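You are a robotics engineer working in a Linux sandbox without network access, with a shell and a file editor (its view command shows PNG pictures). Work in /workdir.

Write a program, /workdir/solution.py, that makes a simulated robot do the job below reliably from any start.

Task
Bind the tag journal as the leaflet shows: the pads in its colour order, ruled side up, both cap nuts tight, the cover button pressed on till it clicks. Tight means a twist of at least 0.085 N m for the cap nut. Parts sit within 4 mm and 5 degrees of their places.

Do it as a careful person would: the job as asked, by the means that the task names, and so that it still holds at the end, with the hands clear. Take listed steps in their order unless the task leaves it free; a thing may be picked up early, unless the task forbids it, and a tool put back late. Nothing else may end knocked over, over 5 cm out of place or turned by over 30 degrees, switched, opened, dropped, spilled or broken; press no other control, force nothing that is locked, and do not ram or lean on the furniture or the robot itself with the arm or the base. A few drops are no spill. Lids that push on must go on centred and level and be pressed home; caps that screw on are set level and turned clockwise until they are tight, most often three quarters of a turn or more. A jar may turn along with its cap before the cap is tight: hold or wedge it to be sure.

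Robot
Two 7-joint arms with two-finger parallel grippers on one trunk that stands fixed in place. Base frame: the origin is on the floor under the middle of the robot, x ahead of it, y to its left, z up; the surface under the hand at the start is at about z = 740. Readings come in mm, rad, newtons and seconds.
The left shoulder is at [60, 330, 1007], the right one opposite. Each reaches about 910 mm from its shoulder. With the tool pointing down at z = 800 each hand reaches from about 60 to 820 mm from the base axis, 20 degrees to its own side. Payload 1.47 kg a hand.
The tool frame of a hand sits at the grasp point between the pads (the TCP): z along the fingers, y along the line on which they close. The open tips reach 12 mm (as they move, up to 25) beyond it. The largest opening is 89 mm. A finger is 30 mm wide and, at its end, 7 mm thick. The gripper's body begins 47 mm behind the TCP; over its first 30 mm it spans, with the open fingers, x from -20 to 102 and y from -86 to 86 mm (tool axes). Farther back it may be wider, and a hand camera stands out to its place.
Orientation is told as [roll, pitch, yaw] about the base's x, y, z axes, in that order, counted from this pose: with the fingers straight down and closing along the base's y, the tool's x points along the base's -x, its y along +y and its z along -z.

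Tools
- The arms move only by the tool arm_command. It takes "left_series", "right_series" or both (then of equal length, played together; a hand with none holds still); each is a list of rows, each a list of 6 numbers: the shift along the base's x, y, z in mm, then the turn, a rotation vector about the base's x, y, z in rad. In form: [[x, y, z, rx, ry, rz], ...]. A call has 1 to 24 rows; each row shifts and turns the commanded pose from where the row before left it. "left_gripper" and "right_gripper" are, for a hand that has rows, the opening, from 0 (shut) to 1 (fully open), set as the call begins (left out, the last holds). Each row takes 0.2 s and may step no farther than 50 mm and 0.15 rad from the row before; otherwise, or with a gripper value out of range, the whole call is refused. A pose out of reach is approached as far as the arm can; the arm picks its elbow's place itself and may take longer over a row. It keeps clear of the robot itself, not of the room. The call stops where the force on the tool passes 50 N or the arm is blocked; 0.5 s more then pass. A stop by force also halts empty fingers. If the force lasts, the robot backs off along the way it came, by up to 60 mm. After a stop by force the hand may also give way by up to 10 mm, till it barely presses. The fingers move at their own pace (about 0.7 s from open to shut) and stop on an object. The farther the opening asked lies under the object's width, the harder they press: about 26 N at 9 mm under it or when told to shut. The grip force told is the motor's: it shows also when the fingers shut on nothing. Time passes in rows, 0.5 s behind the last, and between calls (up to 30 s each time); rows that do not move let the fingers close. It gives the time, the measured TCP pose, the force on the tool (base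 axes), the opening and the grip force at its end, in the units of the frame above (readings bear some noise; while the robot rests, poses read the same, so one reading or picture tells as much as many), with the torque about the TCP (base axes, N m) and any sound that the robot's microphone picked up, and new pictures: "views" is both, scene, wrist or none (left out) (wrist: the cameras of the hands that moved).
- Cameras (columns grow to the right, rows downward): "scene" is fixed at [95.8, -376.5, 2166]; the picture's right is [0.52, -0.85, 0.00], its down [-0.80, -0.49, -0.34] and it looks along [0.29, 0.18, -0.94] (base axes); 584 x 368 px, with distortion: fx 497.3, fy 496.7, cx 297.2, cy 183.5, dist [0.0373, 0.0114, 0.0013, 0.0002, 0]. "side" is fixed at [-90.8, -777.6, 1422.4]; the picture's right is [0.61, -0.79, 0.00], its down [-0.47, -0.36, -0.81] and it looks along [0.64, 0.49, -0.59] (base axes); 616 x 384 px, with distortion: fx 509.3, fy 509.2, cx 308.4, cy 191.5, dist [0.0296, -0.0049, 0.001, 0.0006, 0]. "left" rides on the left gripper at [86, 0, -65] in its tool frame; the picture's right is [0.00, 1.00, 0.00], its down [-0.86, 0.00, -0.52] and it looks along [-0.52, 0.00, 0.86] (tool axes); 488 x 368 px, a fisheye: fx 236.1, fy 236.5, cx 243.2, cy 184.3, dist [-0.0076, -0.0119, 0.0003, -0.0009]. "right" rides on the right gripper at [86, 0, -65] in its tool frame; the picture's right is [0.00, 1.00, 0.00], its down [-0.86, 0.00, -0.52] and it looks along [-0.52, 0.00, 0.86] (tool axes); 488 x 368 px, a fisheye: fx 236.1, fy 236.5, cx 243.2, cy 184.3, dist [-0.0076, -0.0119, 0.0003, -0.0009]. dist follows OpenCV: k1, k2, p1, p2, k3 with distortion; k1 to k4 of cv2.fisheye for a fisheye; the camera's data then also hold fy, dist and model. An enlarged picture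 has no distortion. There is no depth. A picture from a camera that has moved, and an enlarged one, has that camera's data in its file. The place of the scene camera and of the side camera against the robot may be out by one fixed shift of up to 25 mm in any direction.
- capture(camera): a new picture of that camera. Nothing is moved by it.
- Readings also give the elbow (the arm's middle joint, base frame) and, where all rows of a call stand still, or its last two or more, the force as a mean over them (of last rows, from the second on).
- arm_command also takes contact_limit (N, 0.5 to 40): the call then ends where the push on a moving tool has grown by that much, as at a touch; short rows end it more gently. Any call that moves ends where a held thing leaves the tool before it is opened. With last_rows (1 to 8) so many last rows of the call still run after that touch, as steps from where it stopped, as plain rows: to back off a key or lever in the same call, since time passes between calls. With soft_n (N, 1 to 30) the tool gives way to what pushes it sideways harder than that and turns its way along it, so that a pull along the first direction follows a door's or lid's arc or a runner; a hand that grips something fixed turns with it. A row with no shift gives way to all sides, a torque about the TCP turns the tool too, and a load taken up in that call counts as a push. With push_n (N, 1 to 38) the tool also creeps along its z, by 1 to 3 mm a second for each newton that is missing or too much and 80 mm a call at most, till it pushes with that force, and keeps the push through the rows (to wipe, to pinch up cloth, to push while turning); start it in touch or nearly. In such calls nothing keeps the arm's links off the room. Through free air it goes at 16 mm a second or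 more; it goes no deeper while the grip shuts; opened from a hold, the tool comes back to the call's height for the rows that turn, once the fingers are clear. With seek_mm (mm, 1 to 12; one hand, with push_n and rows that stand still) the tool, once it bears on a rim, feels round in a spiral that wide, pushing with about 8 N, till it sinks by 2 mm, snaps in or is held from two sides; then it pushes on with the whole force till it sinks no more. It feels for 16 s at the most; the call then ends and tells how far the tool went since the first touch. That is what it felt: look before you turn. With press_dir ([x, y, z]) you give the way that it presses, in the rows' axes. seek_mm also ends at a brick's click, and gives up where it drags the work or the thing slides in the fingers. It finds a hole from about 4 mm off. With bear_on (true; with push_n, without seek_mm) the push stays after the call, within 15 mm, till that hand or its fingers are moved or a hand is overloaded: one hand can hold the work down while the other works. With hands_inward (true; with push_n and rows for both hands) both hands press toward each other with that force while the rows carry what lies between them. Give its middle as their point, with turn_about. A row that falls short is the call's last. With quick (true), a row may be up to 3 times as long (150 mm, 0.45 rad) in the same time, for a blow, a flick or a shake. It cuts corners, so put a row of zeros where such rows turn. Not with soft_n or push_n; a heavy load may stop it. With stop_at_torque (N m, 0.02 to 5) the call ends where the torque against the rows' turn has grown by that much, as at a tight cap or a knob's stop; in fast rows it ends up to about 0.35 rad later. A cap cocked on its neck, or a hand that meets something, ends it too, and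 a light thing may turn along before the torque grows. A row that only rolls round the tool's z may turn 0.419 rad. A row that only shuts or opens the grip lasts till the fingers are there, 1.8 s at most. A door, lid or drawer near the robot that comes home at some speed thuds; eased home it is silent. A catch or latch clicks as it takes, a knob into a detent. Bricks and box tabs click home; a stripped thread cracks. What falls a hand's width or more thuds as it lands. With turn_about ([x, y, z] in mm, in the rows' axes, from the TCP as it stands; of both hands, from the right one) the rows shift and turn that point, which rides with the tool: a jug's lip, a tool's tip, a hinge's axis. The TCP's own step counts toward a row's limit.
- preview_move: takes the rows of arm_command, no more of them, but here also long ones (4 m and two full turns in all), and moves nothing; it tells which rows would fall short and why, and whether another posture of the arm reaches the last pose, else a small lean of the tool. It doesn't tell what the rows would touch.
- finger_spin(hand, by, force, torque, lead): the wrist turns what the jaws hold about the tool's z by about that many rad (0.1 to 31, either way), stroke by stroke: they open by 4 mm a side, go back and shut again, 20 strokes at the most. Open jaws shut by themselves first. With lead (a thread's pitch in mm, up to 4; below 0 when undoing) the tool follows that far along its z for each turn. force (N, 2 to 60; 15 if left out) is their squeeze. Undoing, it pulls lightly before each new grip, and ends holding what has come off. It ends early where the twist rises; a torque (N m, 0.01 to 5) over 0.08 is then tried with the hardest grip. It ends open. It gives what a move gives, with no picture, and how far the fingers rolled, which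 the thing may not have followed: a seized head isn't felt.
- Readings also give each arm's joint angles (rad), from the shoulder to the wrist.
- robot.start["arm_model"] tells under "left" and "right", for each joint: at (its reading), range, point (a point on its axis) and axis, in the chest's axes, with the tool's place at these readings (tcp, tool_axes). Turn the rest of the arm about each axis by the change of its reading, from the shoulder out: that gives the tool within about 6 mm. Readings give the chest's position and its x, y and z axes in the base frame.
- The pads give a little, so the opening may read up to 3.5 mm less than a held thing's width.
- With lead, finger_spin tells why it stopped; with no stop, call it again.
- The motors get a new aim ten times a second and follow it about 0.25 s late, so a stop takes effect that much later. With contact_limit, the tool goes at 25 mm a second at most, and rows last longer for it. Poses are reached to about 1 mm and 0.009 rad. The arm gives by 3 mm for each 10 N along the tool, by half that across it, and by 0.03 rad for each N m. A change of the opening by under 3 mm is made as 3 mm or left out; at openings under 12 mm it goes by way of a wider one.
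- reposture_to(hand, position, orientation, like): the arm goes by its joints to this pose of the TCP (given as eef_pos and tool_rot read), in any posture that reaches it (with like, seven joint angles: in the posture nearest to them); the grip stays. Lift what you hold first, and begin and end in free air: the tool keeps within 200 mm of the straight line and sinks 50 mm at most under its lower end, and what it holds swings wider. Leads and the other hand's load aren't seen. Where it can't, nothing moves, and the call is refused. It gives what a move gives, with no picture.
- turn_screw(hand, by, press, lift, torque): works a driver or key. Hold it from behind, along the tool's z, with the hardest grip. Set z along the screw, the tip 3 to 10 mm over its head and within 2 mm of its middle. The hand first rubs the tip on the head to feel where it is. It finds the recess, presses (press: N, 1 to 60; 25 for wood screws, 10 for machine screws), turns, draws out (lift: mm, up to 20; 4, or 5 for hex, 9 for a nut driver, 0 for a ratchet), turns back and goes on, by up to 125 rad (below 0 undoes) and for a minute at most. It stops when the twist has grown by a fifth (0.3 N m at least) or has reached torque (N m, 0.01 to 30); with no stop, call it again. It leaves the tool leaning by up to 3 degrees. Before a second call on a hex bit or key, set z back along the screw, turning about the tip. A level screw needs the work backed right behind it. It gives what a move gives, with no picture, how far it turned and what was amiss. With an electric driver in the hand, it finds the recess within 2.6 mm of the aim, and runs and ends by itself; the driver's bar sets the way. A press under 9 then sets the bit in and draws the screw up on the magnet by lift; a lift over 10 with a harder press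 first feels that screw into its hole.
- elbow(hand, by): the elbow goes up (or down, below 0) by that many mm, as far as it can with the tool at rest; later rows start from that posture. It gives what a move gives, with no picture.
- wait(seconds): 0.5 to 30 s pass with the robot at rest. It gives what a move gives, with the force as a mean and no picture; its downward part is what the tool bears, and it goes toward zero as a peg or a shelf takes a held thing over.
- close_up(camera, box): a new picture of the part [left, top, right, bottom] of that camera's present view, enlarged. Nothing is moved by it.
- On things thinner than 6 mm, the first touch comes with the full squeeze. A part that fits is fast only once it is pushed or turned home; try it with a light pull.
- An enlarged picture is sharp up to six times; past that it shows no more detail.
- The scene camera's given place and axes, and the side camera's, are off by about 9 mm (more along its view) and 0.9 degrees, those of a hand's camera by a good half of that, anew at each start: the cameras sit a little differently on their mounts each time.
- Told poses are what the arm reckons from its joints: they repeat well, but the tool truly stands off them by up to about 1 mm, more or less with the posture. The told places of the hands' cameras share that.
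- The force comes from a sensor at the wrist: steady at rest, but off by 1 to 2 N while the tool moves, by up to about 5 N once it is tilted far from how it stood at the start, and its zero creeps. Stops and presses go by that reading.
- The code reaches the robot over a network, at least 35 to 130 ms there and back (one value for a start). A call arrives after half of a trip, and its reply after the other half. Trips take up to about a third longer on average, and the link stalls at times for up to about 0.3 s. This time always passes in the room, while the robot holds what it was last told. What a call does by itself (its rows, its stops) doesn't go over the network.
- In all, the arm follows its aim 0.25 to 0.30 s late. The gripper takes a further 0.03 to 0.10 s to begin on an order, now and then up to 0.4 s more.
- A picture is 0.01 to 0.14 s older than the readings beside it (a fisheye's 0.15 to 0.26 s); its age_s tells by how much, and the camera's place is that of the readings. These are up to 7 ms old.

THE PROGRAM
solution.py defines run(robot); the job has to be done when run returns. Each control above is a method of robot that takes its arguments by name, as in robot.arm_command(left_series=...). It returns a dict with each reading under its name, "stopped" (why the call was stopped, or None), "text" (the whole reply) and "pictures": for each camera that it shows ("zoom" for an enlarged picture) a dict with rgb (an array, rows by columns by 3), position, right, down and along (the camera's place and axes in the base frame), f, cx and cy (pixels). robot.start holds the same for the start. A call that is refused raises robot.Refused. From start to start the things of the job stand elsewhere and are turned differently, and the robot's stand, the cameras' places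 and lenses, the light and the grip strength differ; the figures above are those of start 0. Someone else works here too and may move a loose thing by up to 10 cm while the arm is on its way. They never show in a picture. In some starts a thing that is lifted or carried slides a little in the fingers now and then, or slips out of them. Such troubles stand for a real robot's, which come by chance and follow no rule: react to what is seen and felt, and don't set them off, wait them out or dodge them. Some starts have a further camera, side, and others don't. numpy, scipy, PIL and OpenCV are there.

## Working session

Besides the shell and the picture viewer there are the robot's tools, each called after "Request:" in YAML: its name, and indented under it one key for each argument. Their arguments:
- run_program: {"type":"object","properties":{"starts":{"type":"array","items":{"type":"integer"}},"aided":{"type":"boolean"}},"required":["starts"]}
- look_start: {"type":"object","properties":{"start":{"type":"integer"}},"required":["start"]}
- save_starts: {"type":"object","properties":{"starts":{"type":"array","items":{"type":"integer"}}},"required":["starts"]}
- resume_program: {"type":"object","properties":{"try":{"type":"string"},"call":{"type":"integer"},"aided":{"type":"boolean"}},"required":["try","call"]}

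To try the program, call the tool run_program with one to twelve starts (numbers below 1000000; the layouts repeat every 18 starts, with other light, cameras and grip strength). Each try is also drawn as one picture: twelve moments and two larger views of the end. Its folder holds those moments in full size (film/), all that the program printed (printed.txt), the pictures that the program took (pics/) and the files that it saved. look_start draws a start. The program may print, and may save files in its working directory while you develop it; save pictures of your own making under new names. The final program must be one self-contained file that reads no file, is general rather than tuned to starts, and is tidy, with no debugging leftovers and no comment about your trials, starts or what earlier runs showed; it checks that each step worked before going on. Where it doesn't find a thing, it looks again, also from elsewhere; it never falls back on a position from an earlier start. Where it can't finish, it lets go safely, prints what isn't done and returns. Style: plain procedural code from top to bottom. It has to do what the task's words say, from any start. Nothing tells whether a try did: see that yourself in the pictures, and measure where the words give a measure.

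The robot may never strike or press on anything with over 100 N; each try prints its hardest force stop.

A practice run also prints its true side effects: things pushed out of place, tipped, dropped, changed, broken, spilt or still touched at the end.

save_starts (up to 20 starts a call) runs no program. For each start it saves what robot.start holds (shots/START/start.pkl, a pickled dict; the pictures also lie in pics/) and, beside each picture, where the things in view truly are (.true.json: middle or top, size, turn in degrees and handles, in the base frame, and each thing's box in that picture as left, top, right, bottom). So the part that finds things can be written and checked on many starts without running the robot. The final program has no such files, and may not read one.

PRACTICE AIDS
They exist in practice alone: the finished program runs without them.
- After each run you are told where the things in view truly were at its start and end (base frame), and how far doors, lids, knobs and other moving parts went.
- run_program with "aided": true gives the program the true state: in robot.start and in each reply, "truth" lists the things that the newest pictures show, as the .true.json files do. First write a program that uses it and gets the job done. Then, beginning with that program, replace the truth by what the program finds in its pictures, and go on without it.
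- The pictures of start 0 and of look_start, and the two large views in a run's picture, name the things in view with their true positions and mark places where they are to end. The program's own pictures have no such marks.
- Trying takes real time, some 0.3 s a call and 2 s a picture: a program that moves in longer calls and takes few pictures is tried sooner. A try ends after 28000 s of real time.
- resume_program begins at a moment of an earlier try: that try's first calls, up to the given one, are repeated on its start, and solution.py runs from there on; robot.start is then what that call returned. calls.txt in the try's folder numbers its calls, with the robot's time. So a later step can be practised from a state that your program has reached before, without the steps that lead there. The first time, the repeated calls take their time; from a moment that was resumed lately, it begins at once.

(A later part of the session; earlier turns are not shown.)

View /workdir/tmp/m.png

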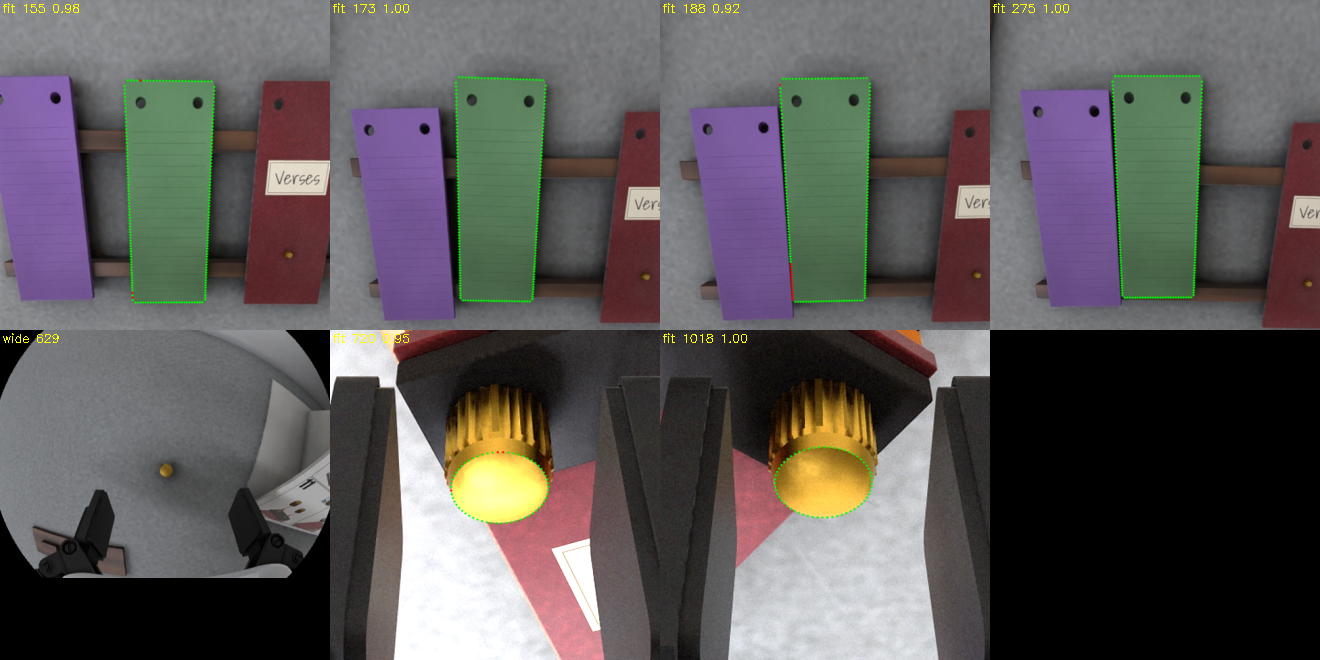

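```bash
cd /workdir; wc -l dev/sol.py; sed -n 1,330p dev/sol.py
```

```text
1035 dev/sol.py
"""Binds the tag journal: the pads in the leaflet's order, cover, strip, cap nuts, cover button.

A pose is [x, y, z, heading, tilt, roll] in the base frame. A hand's own frame has x towards its
camera and z up its wrist; a part's has its origin on the top outline and x towards its holes.
"""
import itertools
import re

import cv2
import numpy as np
from scipy.optimize import least_squares
from scipy.signal import fftconvolve
from scipy.spatial.transform import Rotation

TABLE = 740.0
BOARD_TOP = 756.0
POST_TOP = 815.0
TRAVEL = 875.0
OPEN = 88.8
TWIST = 0.12
SHOULDERS = {"left": np.array([60, 330, 1007.0]), "right": np.array([60, -330, 1007.0])}
PARKED = {"left": np.array([380, 540, 1020, 0, 0, 0.0]), "right": np.array([380, -540, 1020, 0, 0, 0.0])}
HAND_BOXES = [((-20, 20), (-75, 75), (47, 65)), ((-32, 32), (-50, 50), (65, 160)), ((60, 104), (-12, 12), (55, 90)),
              ((-48, -28), (-25, 25), (85, 125)), ((-55, 55), (-55, 55), (160, 300))]
HAND = np.array([p for box in HAND_BOXES for p in itertools.product(*(np.linspace(*side, 5) for side in box))])
BETWEEN_JAWS = np.array([1, 0, 1, 0, 1, 0])   # the parts of a held thing's pose that the jaws leave free
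NUDGES = ((0, 0), (0, 0), (0, 1.2), (0, -1.2), (1.2, 0), (-1.2, 0))
UNSEEN = np.array([5000, 0, TABLE, 0, 0, 0])

# Length, width and height of the top outline of each kind of part.
SIZES = {"pad": (147, 56, 6), "cover": (150, 58, 4), "strip": (24, 58, 5), "button": (22, 22, 8.5),
         "leaning button": (22, 22, 8.5), "nut": (14, 14, 13), "lying nut": (14, 14, 7), "upturned nut": (14, 14, 14)}
# Where the fingertips go: ahead of the part's middle and above its underside.
HOLDS = {"pad": (3.5, 0.3), "cover": (4, 0.3), "strip": (-4, 0.7), "button": (0, 2),
         "leaning button": (0, 0), "nut": (0, 4), "lying nut": (10, 1), "upturned nut": (10, 4)}
HOLES = {"pad": 61.5, "cover": 62.0, "strip": 0.0}
RIMS = {"nut": 6.25, "button": 10.85, "post": 2.62, "stud": 1.8}
RED, BRASS, BLACK = np.array([0.32, -0.45, -0.38]), np.array([0.36, 0.11, -0.65]), np.array([-0.2, -0.25, -0.27])

NOW = {}      # the robot's latest readings
AIM = {}      # the pose last commanded, by hand
LENS = {}     # each hand's camera, in the hand's frame
WHITE = {}    # each camera's colour cast
HELD = {}     # the kind of part that a hand holds, and its pose in the hand's frame
SURVEY = []   # the latest pictures of the whole table
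LEADS = {}    # where to look for a part, by name
CAPPED = []   # the posts that have their nut
FAILED = []   # poses at which taking or setting down a part did not work
SCENE = {"leaflet": UNSEEN, "journal": UNSEEN}


class Setback(Exception):
    """A step did not work out."""


# Geometry

def wrap(angle):
    return (angle + np.pi) % (2 * np.pi) - np.pi


def axes(pose):
    return Rotation.from_euler("ZYX", [pose[3], -pose[4], pose[5]]).as_matrix()


def place(pose, points):
    return pose[:3] + np.asarray(points, float) @ axes(pose).T


def local(pose, points):
    return (np.asarray(points, float) - pose[:3]) @ axes(pose)


def pose_of(position, matrix, near=0.0):
    heading, tilt, roll = Rotation.from_matrix(matrix).as_euler("ZYX")
    return np.r_[position, near + wrap(heading - near), -tilt, roll]


def compose(outer, inner):
    return pose_of(place(outer, inner[:3]), axes(outer) @ axes(inner), outer[3] + inner[3])


def inverse(pose):
    return pose_of(-pose[:3] @ axes(pose), axes(pose).T)


def raised(pose, by):
    return pose + [0, 0, by, 0, 0, 0]


def grid(centre, half, step):
    ticks = np.arange(-half, half + 1e-6, step)
    return np.stack(np.broadcast_arrays(centre[0] + ticks[:, None], centre[1] + ticks[None, :], centre[2]), -1)


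def bearing(hand, point):
    return np.arctan2(point[1] - SHOULDERS[hand][1], point[0] - SHOULDERS[hand][0])


def tip(width):
    """How far the fingertips reach beyond the TCP at this opening."""
    return np.sqrt(55 ** 2 - (35.5 - (OPEN - width) / 2) ** 2) - 29.7


def strain(hand, pose):
    """Nought for an easy pose, more where the wrist is nearly straight, infinite out of reach."""
    fingers = -axes(pose)[:, 2]
    wrist = pose[:3] - 247 * fingers - SHOULDERS[hand]
    aside = wrist - (wrist @ fingers) * fingers
    wrist -= 76 * aside / np.linalg.norm(aside)
    span, azimuth = np.linalg.norm(wrist), np.arctan2(wrist[1], wrist[0])
    if not 150 < span < 636 or abs(pose[3] - azimuth) > 2.65:
        return np.inf
    slope = np.arcsin(wrist[2] / span) - np.arccos((span ** 2 + 351 ** 2 - 300 ** 2) / (702 * span)) - 0.22
    _, sideways, upward = fingers @ axes([0, 0, 0, azimuth, slope, 0])
    return 5 * max(0, 0.35 - np.hypot(sideways, min(upward, 0)))


def leaflet_gap(points):
    x, y, z = local(SCENE["leaflet"], points).T
    return np.max([0.5 * z - 0.866 * x, np.abs(y) - 210, z - 265], 0)


def beside_journal(points):
    x, y, _ = local(SCENE["journal"], points).T
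    return np.maximum(np.abs(x + 62) - 75, np.abs(y) - 30)


def journal_gap(points):
    x, y, z = local(SCENE["journal"], points).T
    return np.minimum(np.maximum(beside_journal(points), z),
                      np.max([np.abs(x) - 7, np.abs(y) - 25, points[:, 2] - POST_TOP - 6], 0))


def resting(kind, point):
    """The point at about the height that such a part has there, on the table or on the journal."""
    if beside_journal(point[:3]) < 4:
        return np.r_[point[:2], SCENE["journal"][2] + 8]
    return np.r_[point[:2], TABLE + (16 if kind in HOLES else 8)]


def finger_points(width):
    across = [side * (width / 2 + thick) for side in (-1, 1) for thick in (0, 7, 14)]
    return np.array(list(itertools.product((-15, -5, 5, 15), across, (-tip(width), 0, 20, 40))))


def risk(hand, pose, width):
    """What speaks against a pose: strain on the arm, nearness to leaflet and journal, earlier failures."""
    points = place(pose, np.vstack([HAND, finger_points(width)]))
    gap = min(leaflet_gap(points).min() - 8, journal_gap(points).min() + 2)
    failures = sum(np.linalg.norm(pose[:3] - old[:3]) < 8 and np.cos(2 * (pose[3] - old[3])) > 0.7 for old in FAILED)
    return strain(hand, pose) + max(0, 15 - gap) / 8 + 3 * failures if gap > 0 else np.inf


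# Moving

def told(hand):
    position = np.array(NOW[hand + "_eef_pos"], float)
    matrix = Rotation.from_euler("xyz", NOW[hand + "_tool_rot"]).as_matrix() * [-1, -1, 1]
    return pose_of(position, matrix, AIM[hand][3] if hand in AIM else 0)


def note(hand, reply):
    """Keep the readings of a call that leaves the hand where it sees fit."""
    NOW.update(reply)
    AIM[hand] = told(hand)
    return reply


def steps(start, end, length):
    change = end - start
    count = max(np.linalg.norm(change[:3]) / length, np.abs(change[3:]).sum() / 0.14)
    return np.linspace(start, end, int(np.ceil(count - 1e-6)) + 1)


def go(robot, hand, *goals, width=None, still=1, touch=None):
    """Move through the poses; with touch, only till the push has grown by that many newtons."""
    rows = []
    for goal in goals:
        poses = steps(AIM[hand], goal, 5 if touch else 40)
        rows += [np.r_[b[:3] - a[:3], Rotation.from_matrix(axes(b) @ axes(a).T).as_rotvec()].tolist()
                 for a, b in zip(poses, poses[1:])]
        AIM[hand] = goal
    rows += [[0.0] * 6] * still
    options = {"contact_limit": touch} if touch else {}
    if width is not None:
        options[hand + "_gripper"] = min(1.0, float(width) / OPEN)
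    for first in range(0, len(rows), 24):
        NOW.update(robot.arm_command(**{hand + "_series": rows[first:first + 24]}, **options))
        log("  go", hand, told(hand), np.array(NOW[hand + "_joint angles"]), NOW[hand + "_width"], NOW[hand + "_wrist_force"], NOW["stopped"] and NOW["stopped"][:110], [l for l in NOW["text"].split("\n") if "heard" in l or "reach" in l])  # dev
        if NOW["stopped"] or "out of reach" in NOW["text"]:
            note(hand, NOW)
            if touch and "as much as was asked" in NOW["text"]:
                return
            raise Setback((NOW["stopped"] or "a pose is out of reach").split(";")[0])
    AIM[hand] = (AIM[hand] + told(hand)) / 2


def lifted(hand, pose):
    """The pose raised clear of the things on the table; a held part stays low, so that it cannot fall far."""
    if hand not in HELD:
        return raised(pose, max(0, TRAVEL - pose[2]))
    kind, held = HELD[hand]
    length, width, height = SIZES[kind]
    underside = place(held, rectangle(length, width, 6)[:, :3] - [0, 0, height])
    points = place(pose, np.vstack([HAND, finger_points(width), underside]))
    floor = np.clip(POST_TOP + 45 - 2 * beside_journal(points), TABLE + 38, POST_TOP + 15)
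    return raised(pose, max(0, (floor - points[:, 2]).max()))


def drawn_back(pose):
    """The pose, if need be taken back towards the robot till the hand can pass the leaflet."""
    beyond = local(SCENE["leaflet"], pose[:3])[0] + 60
    return pose - max(0, beyond) * np.r_[axes(SCENE["leaflet"])[:, 0], 0, 0, 0]


def park(robot, hand):
    """Take the hand out of the way and give the arm its usual posture back."""
    if np.linalg.norm(AIM[hand][:3] - PARKED[hand][:3]) > 5:
        high = raised(AIM[hand], max(0, TRAVEL + 60 - AIM[hand][2]))
        go(robot, hand, lifted(hand, AIM[hand]), drawn_back(high))
        reply = robot.reposture_to(hand=hand, position=PARKED[hand][:3].tolist(), orientation=[0, 0, np.pi],
                                   like=[-0.5, -0.3, 0, 2.3, 0, 1.2, -0.5])
        AIM[hand] = PARKED[hand]
        note(hand, reply)
        log("  park", hand, told(hand), np.array(NOW[hand + "_joint angles"]), NOW["stopped"])  # dev


def travel(robot, hand, goal, width=None, still=4):
    """Go to a pose over the tops of things, with the other hand out of the way."""
    park(robot, "left" if hand == "right" else "right")
    start = AIM[hand]
    near = np.linalg.norm(goal[:2] - start[:2]) < 30 and abs(goal[3] - start[3]) < 0.2
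    corners = [start, goal] if near else [start, drawn_back(start), drawn_back(goal), goal]
    way = [lifted(hand, pose) for a, b in zip(corners, corners[1:]) for pose in steps(a, b, 30)]
    go(robot, hand, *way, goal, width=width, still=still)


def viewpoint(hand, eye, heading, tilt):
    pose = np.r_[0, 0, 0, heading, tilt, 0]
    pose[:3] = eye - place(pose, LENS[hand]["position"])
    return pose


def go_above(robot, hand, point, height, heading):
    """Bring the camera over a point, or as nearly as the arm and the leaflet allow."""
    options = []
    for tilt, back, turn in itertools.product((0.25, 0.45, 0.65, 0.85), (0, 40, 80), (0, -0.7, 0.7, -1.4, 1.4)):
        azimuth = bearing(hand, point)
        eye = point + [-back * np.cos(azimuth), -back * np.sin(azimuth), height]
        pose = viewpoint(hand, eye, heading + turn, tilt)
        options.append((risk(hand, pose, OPEN) + strain(hand, lifted(hand, pose)) + tilt + back / 30 + abs(turn) / 2, pose))
    cost, pose = min(options, key=lambda option: option[0])
    if cost < np.inf:
        travel(robot, hand, pose, OPEN)
    return cost < np.inf


# Pictures

def project(pic, points):
    x, y, z = np.moveaxis((points - pic["position"]) @ pic["axes"], -1, 0)
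    if pic.get("model") == "fisheye":
        radius = np.hypot(x, y) + 1e-9
        angle = np.arctan2(radius, z)
        scale = angle * np.polyval([*pic["dist"][::-1], 1], angle ** 2) / radius
    else:
        scale = 1 / np.maximum(z, 1e-3)
    return np.stack([pic["cx"] + pic["f"] * x * scale, pic["cy"] + pic.get("fy", pic["f"]) * y * scale], -1)


def sample(pic, points):
    uv = project(pic, points).astype(np.float32)
    return cv2.remap(pic["rgb"], uv[..., 0], uv[..., 1], cv2.INTER_LINEAR, borderMode=cv2.BORDER_REPLICATE)


def in_view(pic, points):
    """Which points the picture shows, leaving out where a whole one has the gripper in it."""
    u, v = np.moveaxis(project(pic, points), -1, 0)
    rows, columns = pic["rgb"].shape[:2]
    seen = (u > 2) & (v > 2) & (u < columns - 3) & (v < rows - 3)
    if pic.get("model") == "fisheye":
        u, v = u - pic["cx"], v - pic["cy"]
        seen &= (np.hypot(u, v) < 0.95 * pic["f"]) & ((v < 36) | (np.abs(u) < 75) & (v < 110))
    return seen


def remounted(pic, error):
    return dict(pic, position=pic["position"] + pic["axes"] @ error[:3],
                axes=pic["axes"] @ Rotation.from_rotvec(error[3:]).as_matrix())


def prepared(raw):
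    left, _, right = np.linalg.svd(np.stack([raw["right"], raw["down"], raw["along"]], 1))
    return dict(raw, axes=left @ right, cx=raw["cx"] - 0.5, cy=raw["cy"] - 0.5, rgb=raw["rgb"].astype(np.float32))


def picture(robot, hand, point=None, half=0):
    """A picture of the hand's camera, or a close-up of what lies within half of a point."""
    if point is None:
        raw = robot.capture(camera=hand)["pictures"][hand]
    else:
        lens, point = LENS[hand], local(told(hand), point)
        rows, columns = lens["rgb"].shape[:2]
        size = int(np.clip(lens["f"] * half / np.linalg.norm(point - lens["position"]), 25, rows / 2))
        u, v = np.clip(project(lens, point), size, [columns - size, rows - size]).astype(int).tolist()
        raw = robot.close_up(camera=hand, box=[u - size, v - size, u + size, v + size])["pictures"]["zoom"]
    pic = remounted(prepared(raw), LENS[hand]["error"])
    if hand not in WHITE:
        points = grid([*pic["position"][:2], TABLE], 300, 4)
        grey = np.median(sample(pic, points)[in_view(pic, points)], 0)
        WHITE[hand] = grey / grey.mean()
    return dict(pic, rgb=pic["rgb"] / WHITE[hand], hand=hand)


def tones(pic, points):
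    """Colours of the picture at a grid of points: nought on the bare table, brightness counting little."""
    level = np.log(sample(pic, points) + 2)
    light = level.mean(-1, keepdims=True)
    grey = np.exp(-((level - light) ** 2).sum(-1) / 0.01) * in_view(pic, points) + 1e-9
    level -= np.median(light[grey >= np.percentile(grey, 90) / 2])
    return level - 0.75 * level.mean(-1, keepdims=True)


def rings(pic, points, radius):
    """How well a circle of this radius round each point of a grid lies on edges."""
    image = cv2.GaussianBlur(np.sqrt(sample(pic, points) + 4), (0, 0), 1.0)
    gx, gy = np.gradient(image, axis=(0, 1))
    strength = (gx ** 2 + gy ** 2).sum(-1)
    field = ((gx + 1j * gy) ** 2).sum(-1) / (strength + 8 * np.median(strength) + 1e-9)
```

```bash
cd /workdir; sed -n 330,700p dev/sol.py
```

```text
    field = ((gx + 1j * gy) ** 2).sum(-1) / (strength + 8 * np.median(strength) + 1e-9)
    radius /= np.linalg.norm(points[0, 1] - points[0, 0])
    ticks = np.arange(-int(radius + 4), int(radius + 4) + 1)
    offset = ticks[:, None] + 1j * ticks[None, :]
    kernel = np.exp(-0.8 * (np.abs(offset) - radius) ** 2)
    return fftconvolve(field, kernel / kernel.sum() * np.exp(-2j * np.angle(offset)), "same").real


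def candidates(pic, kind, colour, centre, half):
    """Scores and rough poses of what looks like such a part, on the level plane through centre."""
    length, width, _ = SIZES[kind]
    step = min(length, width) / 14
    points = grid(centre, half, step)
    tone = tones(pic, points)
    headings = np.radians(np.arange(-90, 90, 3)) if kind in HOLES else [0]
    if kind == "button":
        plain = cv2.blur(np.linalg.norm(tone - tone.mean(-1, keepdims=True).clip(0), axis=-1), (9, 9)) < 0.2
        scores = [rings(pic, points, width / 2) * plain * in_view(pic, points)]
    else:
        leeway = {"nut": 0.35, "strip": 0.12}.get(kind, 0.17)
        alike = np.exp(-(np.linalg.norm(tone - colour, axis=-1) / leeway) ** 4) * in_view(pic, points)
        offsets = grid([0, 0, 0], step * (int(np.hypot(length, width) / 2 / step) + 5), step)
        scores = []
        for heading in headings:
            x, y, _ = np.moveaxis(np.abs(local(np.r_[0, 0, 0, heading, 0, 0], offsets)), -1, 0)
            if kind == "nut":
                out, margin, weight = (np.hypot(x, y) - width / 2) / step, 4, 2
            else:
                out, margin, weight = np.maximum(x - length / 2, y - width / 2) / step, 2, 1
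            inside, band = np.clip(0.5 - out, 0, 1), np.clip(1.5 - np.abs(out - margin), 0, 1)
            scores.append(fftconvolve(alike, inside / inside.sum() - weight * band / band.sum(), "same"))
    best, which = np.max(scores, 0), np.argmax(scores, 0)
    peaks = (best == cv2.dilate(best, np.ones((15, 15)))) & (best > 0.3)
    return [(score, np.r_[point, headings[k], 0, 0])
            for score, point, k in zip(best[peaks], points[peaks], which[peaks])]


def circle(x, y, radius, count):
    angle = np.linspace(0, 2 * np.pi, count, endpoint=False)
    normal = np.stack([np.cos(angle), np.sin(angle), 0 * angle], 1)
    return np.c_[[x, y, 0] + radius * normal, normal]


def rectangle(length, width, gap):
    xs = np.arange(gap - length / 2, length / 2 - gap / 2, gap)
    ys = np.arange(gap - width / 2, width / 2 - gap / 2, gap)
    return np.array([[x, side * width / 2, 0, 0, side, 0] for side in (-1, 1) for x in xs]
                    + [[side * length / 2, y, 0, side, 0, 0] for side in (-1, 1) for y in ys], float)


def outline(kind):
    """Points on the edges of a part seen from above, each with the direction that leads off the part."""
    if kind in RIMS:
        return circle(0, 0, RIMS[kind], 60)
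    holes = [circle(HOLES[kind], y, 3.25, 24) * [1, 1, 1, -1, -1, -1] for y in (-18, 18)]
    return np.vstack([rectangle(*SIZES[kind][:2], 2), *holes])


def trace(pic, line, pose, depth, slack):
    """Sight lines to the strongest edge near each point of an outline, and how exact each is.

    For a plate, which has walls of some depth, edges count most where its own colour ends.
    """
    eye = local(pose, pic["position"]) - line[:, :3]
    pixel = np.linalg.norm(eye, axis=1).mean() / pic["f"]
    wall = np.maximum((eye * line[:, 3:]).sum(1), 0) / eye[:, 2] * depth
    offsets = np.linspace(-1, 1, 61) * (slack + 3 * pixel)
    points = place(pose, line[:, None, :3] + line[:, None, 3:] * offsets[:, None])
    profile = cv2.GaussianBlur(np.sqrt(sample(pic, points) + 4), (0, 0),
                               sigmaX=0.8 * pixel / (offsets[1] - offsets[0]), sigmaY=0.8)
    strength = np.linalg.norm(np.gradient(profile, axis=1), axis=2)
    if depth:
        tint = np.log(profile / np.median(profile[:, 0], 0))
        alike = np.exp(-((tint - 0.75 * tint.mean(-1, keepdims=True)) ** 2).sum(-1) / 0.012)
        strength *= 0.1 + alike[:, np.searchsorted(offsets, offsets - 3 * pixel)]
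    strongest = strength.argmax(1)
    edge = points[np.arange(len(line)), strongest]
    doubt = np.where(in_view(pic, edge) & (strongest % 60 > 0), np.hypot(0.5 * pixel + 0.05, 0.4 * wall), np.inf)
    return (edge - pic["position"]) @ pic["axes"], doubt


def fit(pics, line, pose, spread, slack, depth=0, mount_spread=(0,) * 6):
    """Lay an outline on the edges in the pictures. Gives its pose, the share that agrees and the camera's error."""
    spread = np.r_[spread, 0.1, mount_spread]
    free = spread > 0
    first = np.r_[pose, np.zeros(7)]
    state = first.copy()

    def misfit(change, soft):
        state[free] = first[free] + change * spread[free]
        gaps = []
        for pic, (sight, doubt) in zip(pics, traces):
            pic = remounted(pic, state[7:])
            eye, sight = local(state, pic["position"]), sight @ pic["axes"].T @ axes(state)
            hit = eye - sight * eye[2] / sight[:, 2:]
            gaps.append((((hit - line[:, :3]) * line[:, 3:]).sum(1) - state[6]) / doubt)
        gaps = np.concatenate(gaps)
        return np.r_[np.sign(gaps) * soft * np.sqrt(np.log1p((gaps / soft) ** 2)), 2 * change]

    change = np.zeros(free.sum())
    for reach, soft in ((slack, 4), (slack / 2, 2), (slack / 5, 1), (slack / 8, 1)):
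        traces = [trace(remounted(pic, state[7:]), line, state, depth, reach) for pic in pics]
        change = least_squares(misfit, change, args=[soft]).x
    traced = np.isfinite(np.concatenate([doubt for _, doubt in traces]))
    agree = traced & (np.abs(misfit(change, 100)[:len(traced)]) < 1.5)
    keep("fit", pics[0], line=line, pose=pose, end=state[:6].copy(), agree=agree, spread=spread, slack=slack, depth=depth)  # dev
    return state[:6], agree.mean(), state[7:]


def clutter(pics, centre, half, step):
    """A grid of points on the table, and which of them are not seen to be bare."""
    points = grid([*centre[:2], TABLE], half, step)
    bare = [(np.linalg.norm(tones(pic, points), axis=-1) < 0.2) & in_view(pic, points) for pic in pics]
    return points, ~np.any(bare, 0)


# The table, the leaflet and the journal

def survey(robot):
    """Take pictures of the whole table from above."""
    pics = []
    for hand, y, order in (("left", 150, 1), ("right", -550, 1), ("right", -200, -1)):
        for x, tilt in ((430, 0.25), (600, 0.35), (720, 0.55))[::order]:
            travel(robot, hand, viewpoint(hand, [x, y, 1100], 0, tilt), OPEN)
            pics.append(picture(robot, hand))
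            keep("survey", pics[-1])  # dev
    SURVEY[:] = pics


def find_leaflet():
    """Pose of the middle of the leaflet's lower edge, where the table turns white."""
    best, pose = 0.12, None
    for pic, heading in itertools.product(SURVEY, np.radians(np.arange(-30, 31, 1.5))):
        if pic["position"][0] < 660:
            continue
        points = place(np.r_[850, -150, TABLE, heading, 0, 0], grid([0, 0, 0], 500, 2.5)[140:-140])
        light = np.log(sample(pic, points).mean(-1) + 2)
        rise = np.clip(np.roll(light, -1, 0) - np.roll(light, 2, 0), -0.25, 0.25) * in_view(pic, points)
        score = cv2.filter2D(rise[2:-1], -1, np.r_[-np.ones(12), np.ones(169), -np.ones(12)][None]) / 169
        if score.max() > best:
            best = score.max()
            pose = np.r_[points[2:-1][np.unravel_index(score.argmax(), score.shape)], heading, 0, 0]
    log("leaflet", pose, best)  # dev
    if pose is None:
        raise Setback("the leaflet is not found")
    return pose


def read_leaflet(robot):
    """The pads that the leaflet's panels 2 to 8 put on, as (name, kind, colour)."""
    leaflet = SCENE["leaflet"]
    eye = place(leaflet, [min(-90, 730 - leaflet[0]), 0, 440])
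    travel(robot, "right", viewpoint("right", eye, leaflet[3], 0.75))
    pic, face = picture(robot, "right"), leaflet + [0, 0, 0, 0, np.radians(60), 0]
    keep("read", pic, face=face)  # dev
    swatch = np.array([[0.7 * (a + b), 0.7 * (b - a), 0] for a in range(-14, 15, 2) for b in (-3, -1, 1, 3)])
    middles = np.array([[[232 - 88 * (k // 5), 165 - 81 * (k % 5), 0]] for k in range(1, 8)])
    best = -np.inf
    for shift in grid([0, 0, 0], 24, 2).reshape(-1, 3):
        level = np.log(sample(pic, place(face, middles + shift + swatch)) + 2)
        tint = level - level.mean(-1, keepdims=True)
        usual = np.median(tint, 1, keepdims=True)
        score = (np.linalg.norm(usual, axis=-1) - np.linalg.norm(tint - usual, axis=-1)).mean()
        if score > best:
            paper = np.log(sample(pic, place(face, middles + shift + 0.4 * swatch + [16, 20, 0])) + 2)
            best, ink = score, np.median(level, 1) - np.median(paper, 1)
    colours = ink - 0.75 * ink.mean(1, keepdims=True) + 0.15
    log("read", best, colours.ravel())  # dev
    if min(np.linalg.norm(a - b) for a, b in itertools.combinations(colours, 2)) < 0.15:
        raise Setback("the leaflet's colours cannot be told apart")
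    return [(f"pad {k + 1}", "pad", colour) for k, colour in enumerate(colours)]


def spot(pic, kind, colour, centre, half):
    """Candidates on the table and on the journal, without the leaflet's drawings and the nuts that are on."""
    found = []
    for level in {resting(kind, point)[2] for point in (-UNSEEN, SCENE["journal"])}:
        for score, pose in candidates(pic, kind, colour, [*centre[:2], level], half):
            sight = np.linspace(pose[:3], pic["position"], 60)
            if (resting(kind, pose)[2] == level and leaflet_gap(sight).min() > 5 and beside_posts(sight)
                    and (kind in HOLES or journal_gap(sight)[sight[:, 2] < SCENE["journal"][2]].min(initial=9) > 3)):
                found.append((score, pose))
    return found


def beside_posts(sight):
    return all(np.linalg.norm(sight - post, axis=1).min() > 11 for post in CAPPED)


def ranked(found, kind):
    """Candidates, the likeliest first and one to a place."""
    poses = []
    for _, pose in sorted(found, key=lambda option: -option[0]):
        if all(np.linalg.norm(pose[:2] - other[:2]) > 0.5 * SIZES[kind][1] + 15 for other in poses):
            poses.append(pose)
    return poses


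def sightings(kind, colour):
    """Where the survey shows something like this part."""
    return ranked([found for pic in SURVEY for found in spot(pic, kind, colour, pic["position"], 260)], kind)[:5]


def facing(pic, kind, pose):
    """The pose of a plate with x towards the end that has the holes."""
    marks = []
    for end in (HOLES[kind], -HOLES[kind]):
        right, between, left = (np.log(sample(pic, place(pose, grid([end, y, 0], 3, 1))) + 2) for y in (-18, 0, 18))
        marks.append(min(np.abs(side - np.median(between, (0, 1))).mean() for side in (left, right)))
    log("facing", np.array(marks))  # dev
    return pose if marks[0] >= marks[1] else compose(pose, np.r_[0, 0, 0, np.pi, 0, 0])


def calibrate(robot, hand, pads):
    """Find how the hand's camera sits on its mount, from several views of one pad on its rest."""
    handy = SHOULDERS[hand][:2] * 0.6 + [480, 0]
    seen = [(colour, pose) for _, kind, colour in pads for pose in sightings(kind, colour)[:1]]
    for colour, pose in sorted(seen, key=lambda pad: np.linalg.norm(pad[1][:2] - handy))[:3]:
        pics, pose = [], np.r_[pose[:2], TABLE + 20, pose[3:]]
        for x, y, z, turn, tilt in ((0, 0, 190, 0, 0.25), (0, -60, 200, 1.57, 0.55), (0, 0, 190, 1.57, 0.2),
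                                    (0, 0, 280, 0, 0.3), (70, 0, 200, 0, 0), (0, 0, 190, -1.57, 0.2),
                                    (0, 60, 200, -1.57, 0.55)):
            view = viewpoint(hand, place(pose, [x, y, z]), pose[3] + turn, tilt)
            if risk(hand, view, OPEN) < 1:
                travel(robot, hand, view)
                pics.append(picture(robot, hand, pose[:3], 100))
        found = candidates(pics[0], "pad", colour, pose[:3], 130) if len(pics) > 4 else []
        if found:
            pose = max(found, key=lambda option: option[0])[1]
            rough, _, _ = fit(pics[:1], outline("pad")[:-48], pose, [10, 10, 10, 0.1, 0.02, 0.02], 10, 6)
            pose[3] = facing(pics[0], "pad", rough)[3]
            pose, agree, error = fit(pics, outline("pad"), pose, [10, 10, 0.3, 0.05, 0.01, 0.01], 18, 6,
                                     [5, 5, 5, 0.01, 0.01, 0.01])
            log("calibrate", hand, len(pics), pose, agree, error * [1, 1, 1, 1000, 1000, 1000])  # dev
            if agree > 0.8:
                LENS[hand] = dict(remounted(LENS[hand], error), error=error)
                SURVEY[:] = [remounted(pic, error) if pic["hand"] == hand else pic for pic in SURVEY]
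                return
    raise Setback(f"the {hand} camera could not be checked against a pad")


def find_pin(robot, kind, point, half):
    """Where a post or the cover's stud stands, seen from straight above."""
    for height in (66, 50, 80, 66):
        travel(robot, "right", viewpoint("right", np.r_[point[:2], TRAVEL + height], 0, 0))
        pic, points = picture(robot, "right", point, half + 6), grid(point, half + 4, 0.2)
        score = rings(pic, points, RIMS[kind])[20:-20, 20:-20]
        rough = points[20:-20, 20:-20][np.unravel_index(score.argmax(), score.shape)]
        pose, agree, _ = fit([pic], outline(kind), np.r_[rough, 0, 0, 0], [1, 1, 0, 0, 0, 0], 0.4)
        log("pin", kind, pose[:3], score.max(), agree)  # dev
        if score.max() > 0.5 and agree > 0.65:
            if np.linalg.norm(pose[:2] - point[:2]) < 3:
                return pose[:3]
            point = pose[:3]
    raise Setback(f"the {kind} is not seen")


def find_posts(robot, half=5):
    """Measure the journal's pose: between its two posts, on top of what is bound so far."""
    journal = SCENE["journal"]
    right, left = [find_pin(robot, "post", np.r_[place(journal, [0, y, 0])[:2], POST_TOP - 2], half) for y in (-18, 18)]
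    if abs(np.linalg.norm(left - right) - 36) > 1:
        raise Setback("the posts are not seen clearly")
    journal[:2] = (right + left)[:2] / 2
    journal[3] = np.arctan2(right[0] - left[0], left[1] - right[1])
    log("journal", journal, np.linalg.norm(left - right))  # dev


def warmth(pose):
    """How warm in colour the survey shows the surroundings of a board."""
    pic = min(SURVEY, key=lambda pic: np.linalg.norm(pic["position"][:2] - pose[:2]))
    offsets = grid([0, 0, 0], 100, 4)
    beside = (np.abs(np.abs(offsets[..., 1]) - 38) < 4) & (np.abs(offsets[..., 0]) < 75)
    return np.median(tones(pic, place(pose, offsets))[beside] @ [1, 0, -1])


def find_journal(robot):
    """The back board is the red board that has the cradle's wood and brass all round it."""
    SCENE["journal"] = UNSEEN
    boards = sightings("cover", RED)
    if not boards:
        raise Setback("the back board is not found")
    board = max(boards, key=warmth)
    SCENE["journal"] = np.r_[place(board, [HOLES["cover"], 0, 0])[:2], BOARD_TOP, board[3], 0, 0]
    find_posts(robot, 12)


def get_ready(robot):
    """Look round, read the leaflet, check the cameras and find the journal. Gives the pads in order."""
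    survey(robot)
    SCENE["leaflet"] = find_leaflet()
    pads = read_leaflet(robot)
    for hand in ("left", "right"):
        if not LENS[hand]["error"].any():
            calibrate(robot, hand, pads)
    SCENE["leaflet"] = find_leaflet()
    find_journal(robot)
    return pads


# Finding a part

def nut_stance(pic, rough):
    """Whether a nut stands, lies (its knurls show, x towards the cap) or is upturned, and its rough pose."""
    points = grid(rough, 20, 0.2)
    level = cv2.GaussianBlur(np.log(sample(pic, points) + 2), (0, 0), 1)
    brass = cv2.morphologyEx((level[..., 1] - level[..., 2] > 0.5).astype(np.uint8), cv2.MORPH_OPEN, np.ones((5, 5)))
    blobs = [cv2.convexHull(blob) for blob in cv2.findContours(brass, cv2.RETR_EXTERNAL, cv2.CHAIN_APPROX_SIMPLE)[0]]
    if not blobs:
        return None, None
    blob = max(blobs, key=cv2.contourArea)
    (column, row), radius = cv2.minEnclosingCircle(blob)
    log("blob", cv2.contourArea(blob) / 25, radius / 5)  # dev
    if not (radius / 5 < 11.5 and cv2.contourArea(blob) / 25 > 90):
        return None, None
    pose = np.r_[points[round(row), round(column)], 0, 0, 0]
    brass &= cv2.fillConvexPoly(np.zeros_like(brass), blob, 1)
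    light, distance = level[..., 1], np.linalg.norm(points - pose[:3], axis=-1)
    gx, gy = np.gradient(light, 0.2)
    stripes = ((gx + 1j * gy) ** 2)[distance < 4.5].mean()
    hollow = light[(distance > 3.5) & (distance < 5.5)].mean() - light[distance < 2].mean()
    log("stance", abs(stripes), hollow)  # dev
    if hollow > 0.6:
        return "upturned nut", pose
    if abs(stripes) < 0.04:
        return "nut", pose
    pose[3] = np.angle(-stripes) / 2
    x, y, _ = np.moveaxis(local(pose, points), -1, 0)
    x -= (x[brass > 0].min() + x[brass > 0].max()) / 2
    ahead, behind = (brass[(np.abs(x - end) < 0.6) & (np.abs(y) > 4)].sum() for end in (5.2, -5.2))
    log("ends", ahead, behind)  # dev
    pose[3] += np.pi * (ahead > behind)
    return "lying nut", pose


def measure(pics, kind, rough):
    """The kind and the pose of the part in close-ups from above, or None if they do not show one."""
    if kind == "nut":
        kind, rough = nut_stance(pics[0], rough)
        keep("stance", pics[0], kind=kind, rough=rough)  # dev
        if kind != "nut":
            return kind and (kind, raised(rough, SIZES[kind][2] - 8))
    if kind in HOLES:
        line, spread, slack, depth = outline(kind)[:-48], [5, 5, 10, 0.1, 0.1, 0.1], SIZES[kind][0] / 30 + 3, SIZES[kind][2]
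    else:
        line, spread, slack, depth = outline(kind), [5, 5, 10, 0, 0, 0], 2, 0
    fits = []
    for rise in (0, 8, -8, 16):
        fits.append(fit(pics[:1], line, raised(rough, rise), spread, slack, depth))
        if len(pics) > 1:
            fits[-1] = fit(pics, line, fits[-1][0], spread, slack, depth)
        if fits[-1][1] > 0.85:
            break
    pose, agree, _ = max(fits, key=lambda result: result[1])
    log("measure", kind, pose, np.array([f[1] for f in fits]))  # dev
    if kind in HOLES:
        return (kind, facing(pics[0], kind, pose)) if agree > 0.6 else None
    pose[2] = max(pose[2], TABLE + SIZES[kind][2])
    if kind == "button" and agree < 0.85:
        return ("leaning button", np.r_[pose[:2], rough[2] + 4, 0, 0, 0]) if agree > 0.6 else None
    return (kind, pose) if agree > 0.4 else None


def inspect(robot, part, guess):
    """Look closely where a part is thought to be. Gives its kind, its pose and a picture, or None."""
    _, kind, colour = part
    large = kind in ("pad", "cover")
    for _ in range(3):
        point = resting(kind, guess)
        left, right = (np.linalg.norm(point[:2] - shoulder[:2]) for shoulder in SHOULDERS.values())
        hand = "right" if right < max(left, 700) else "left"
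```

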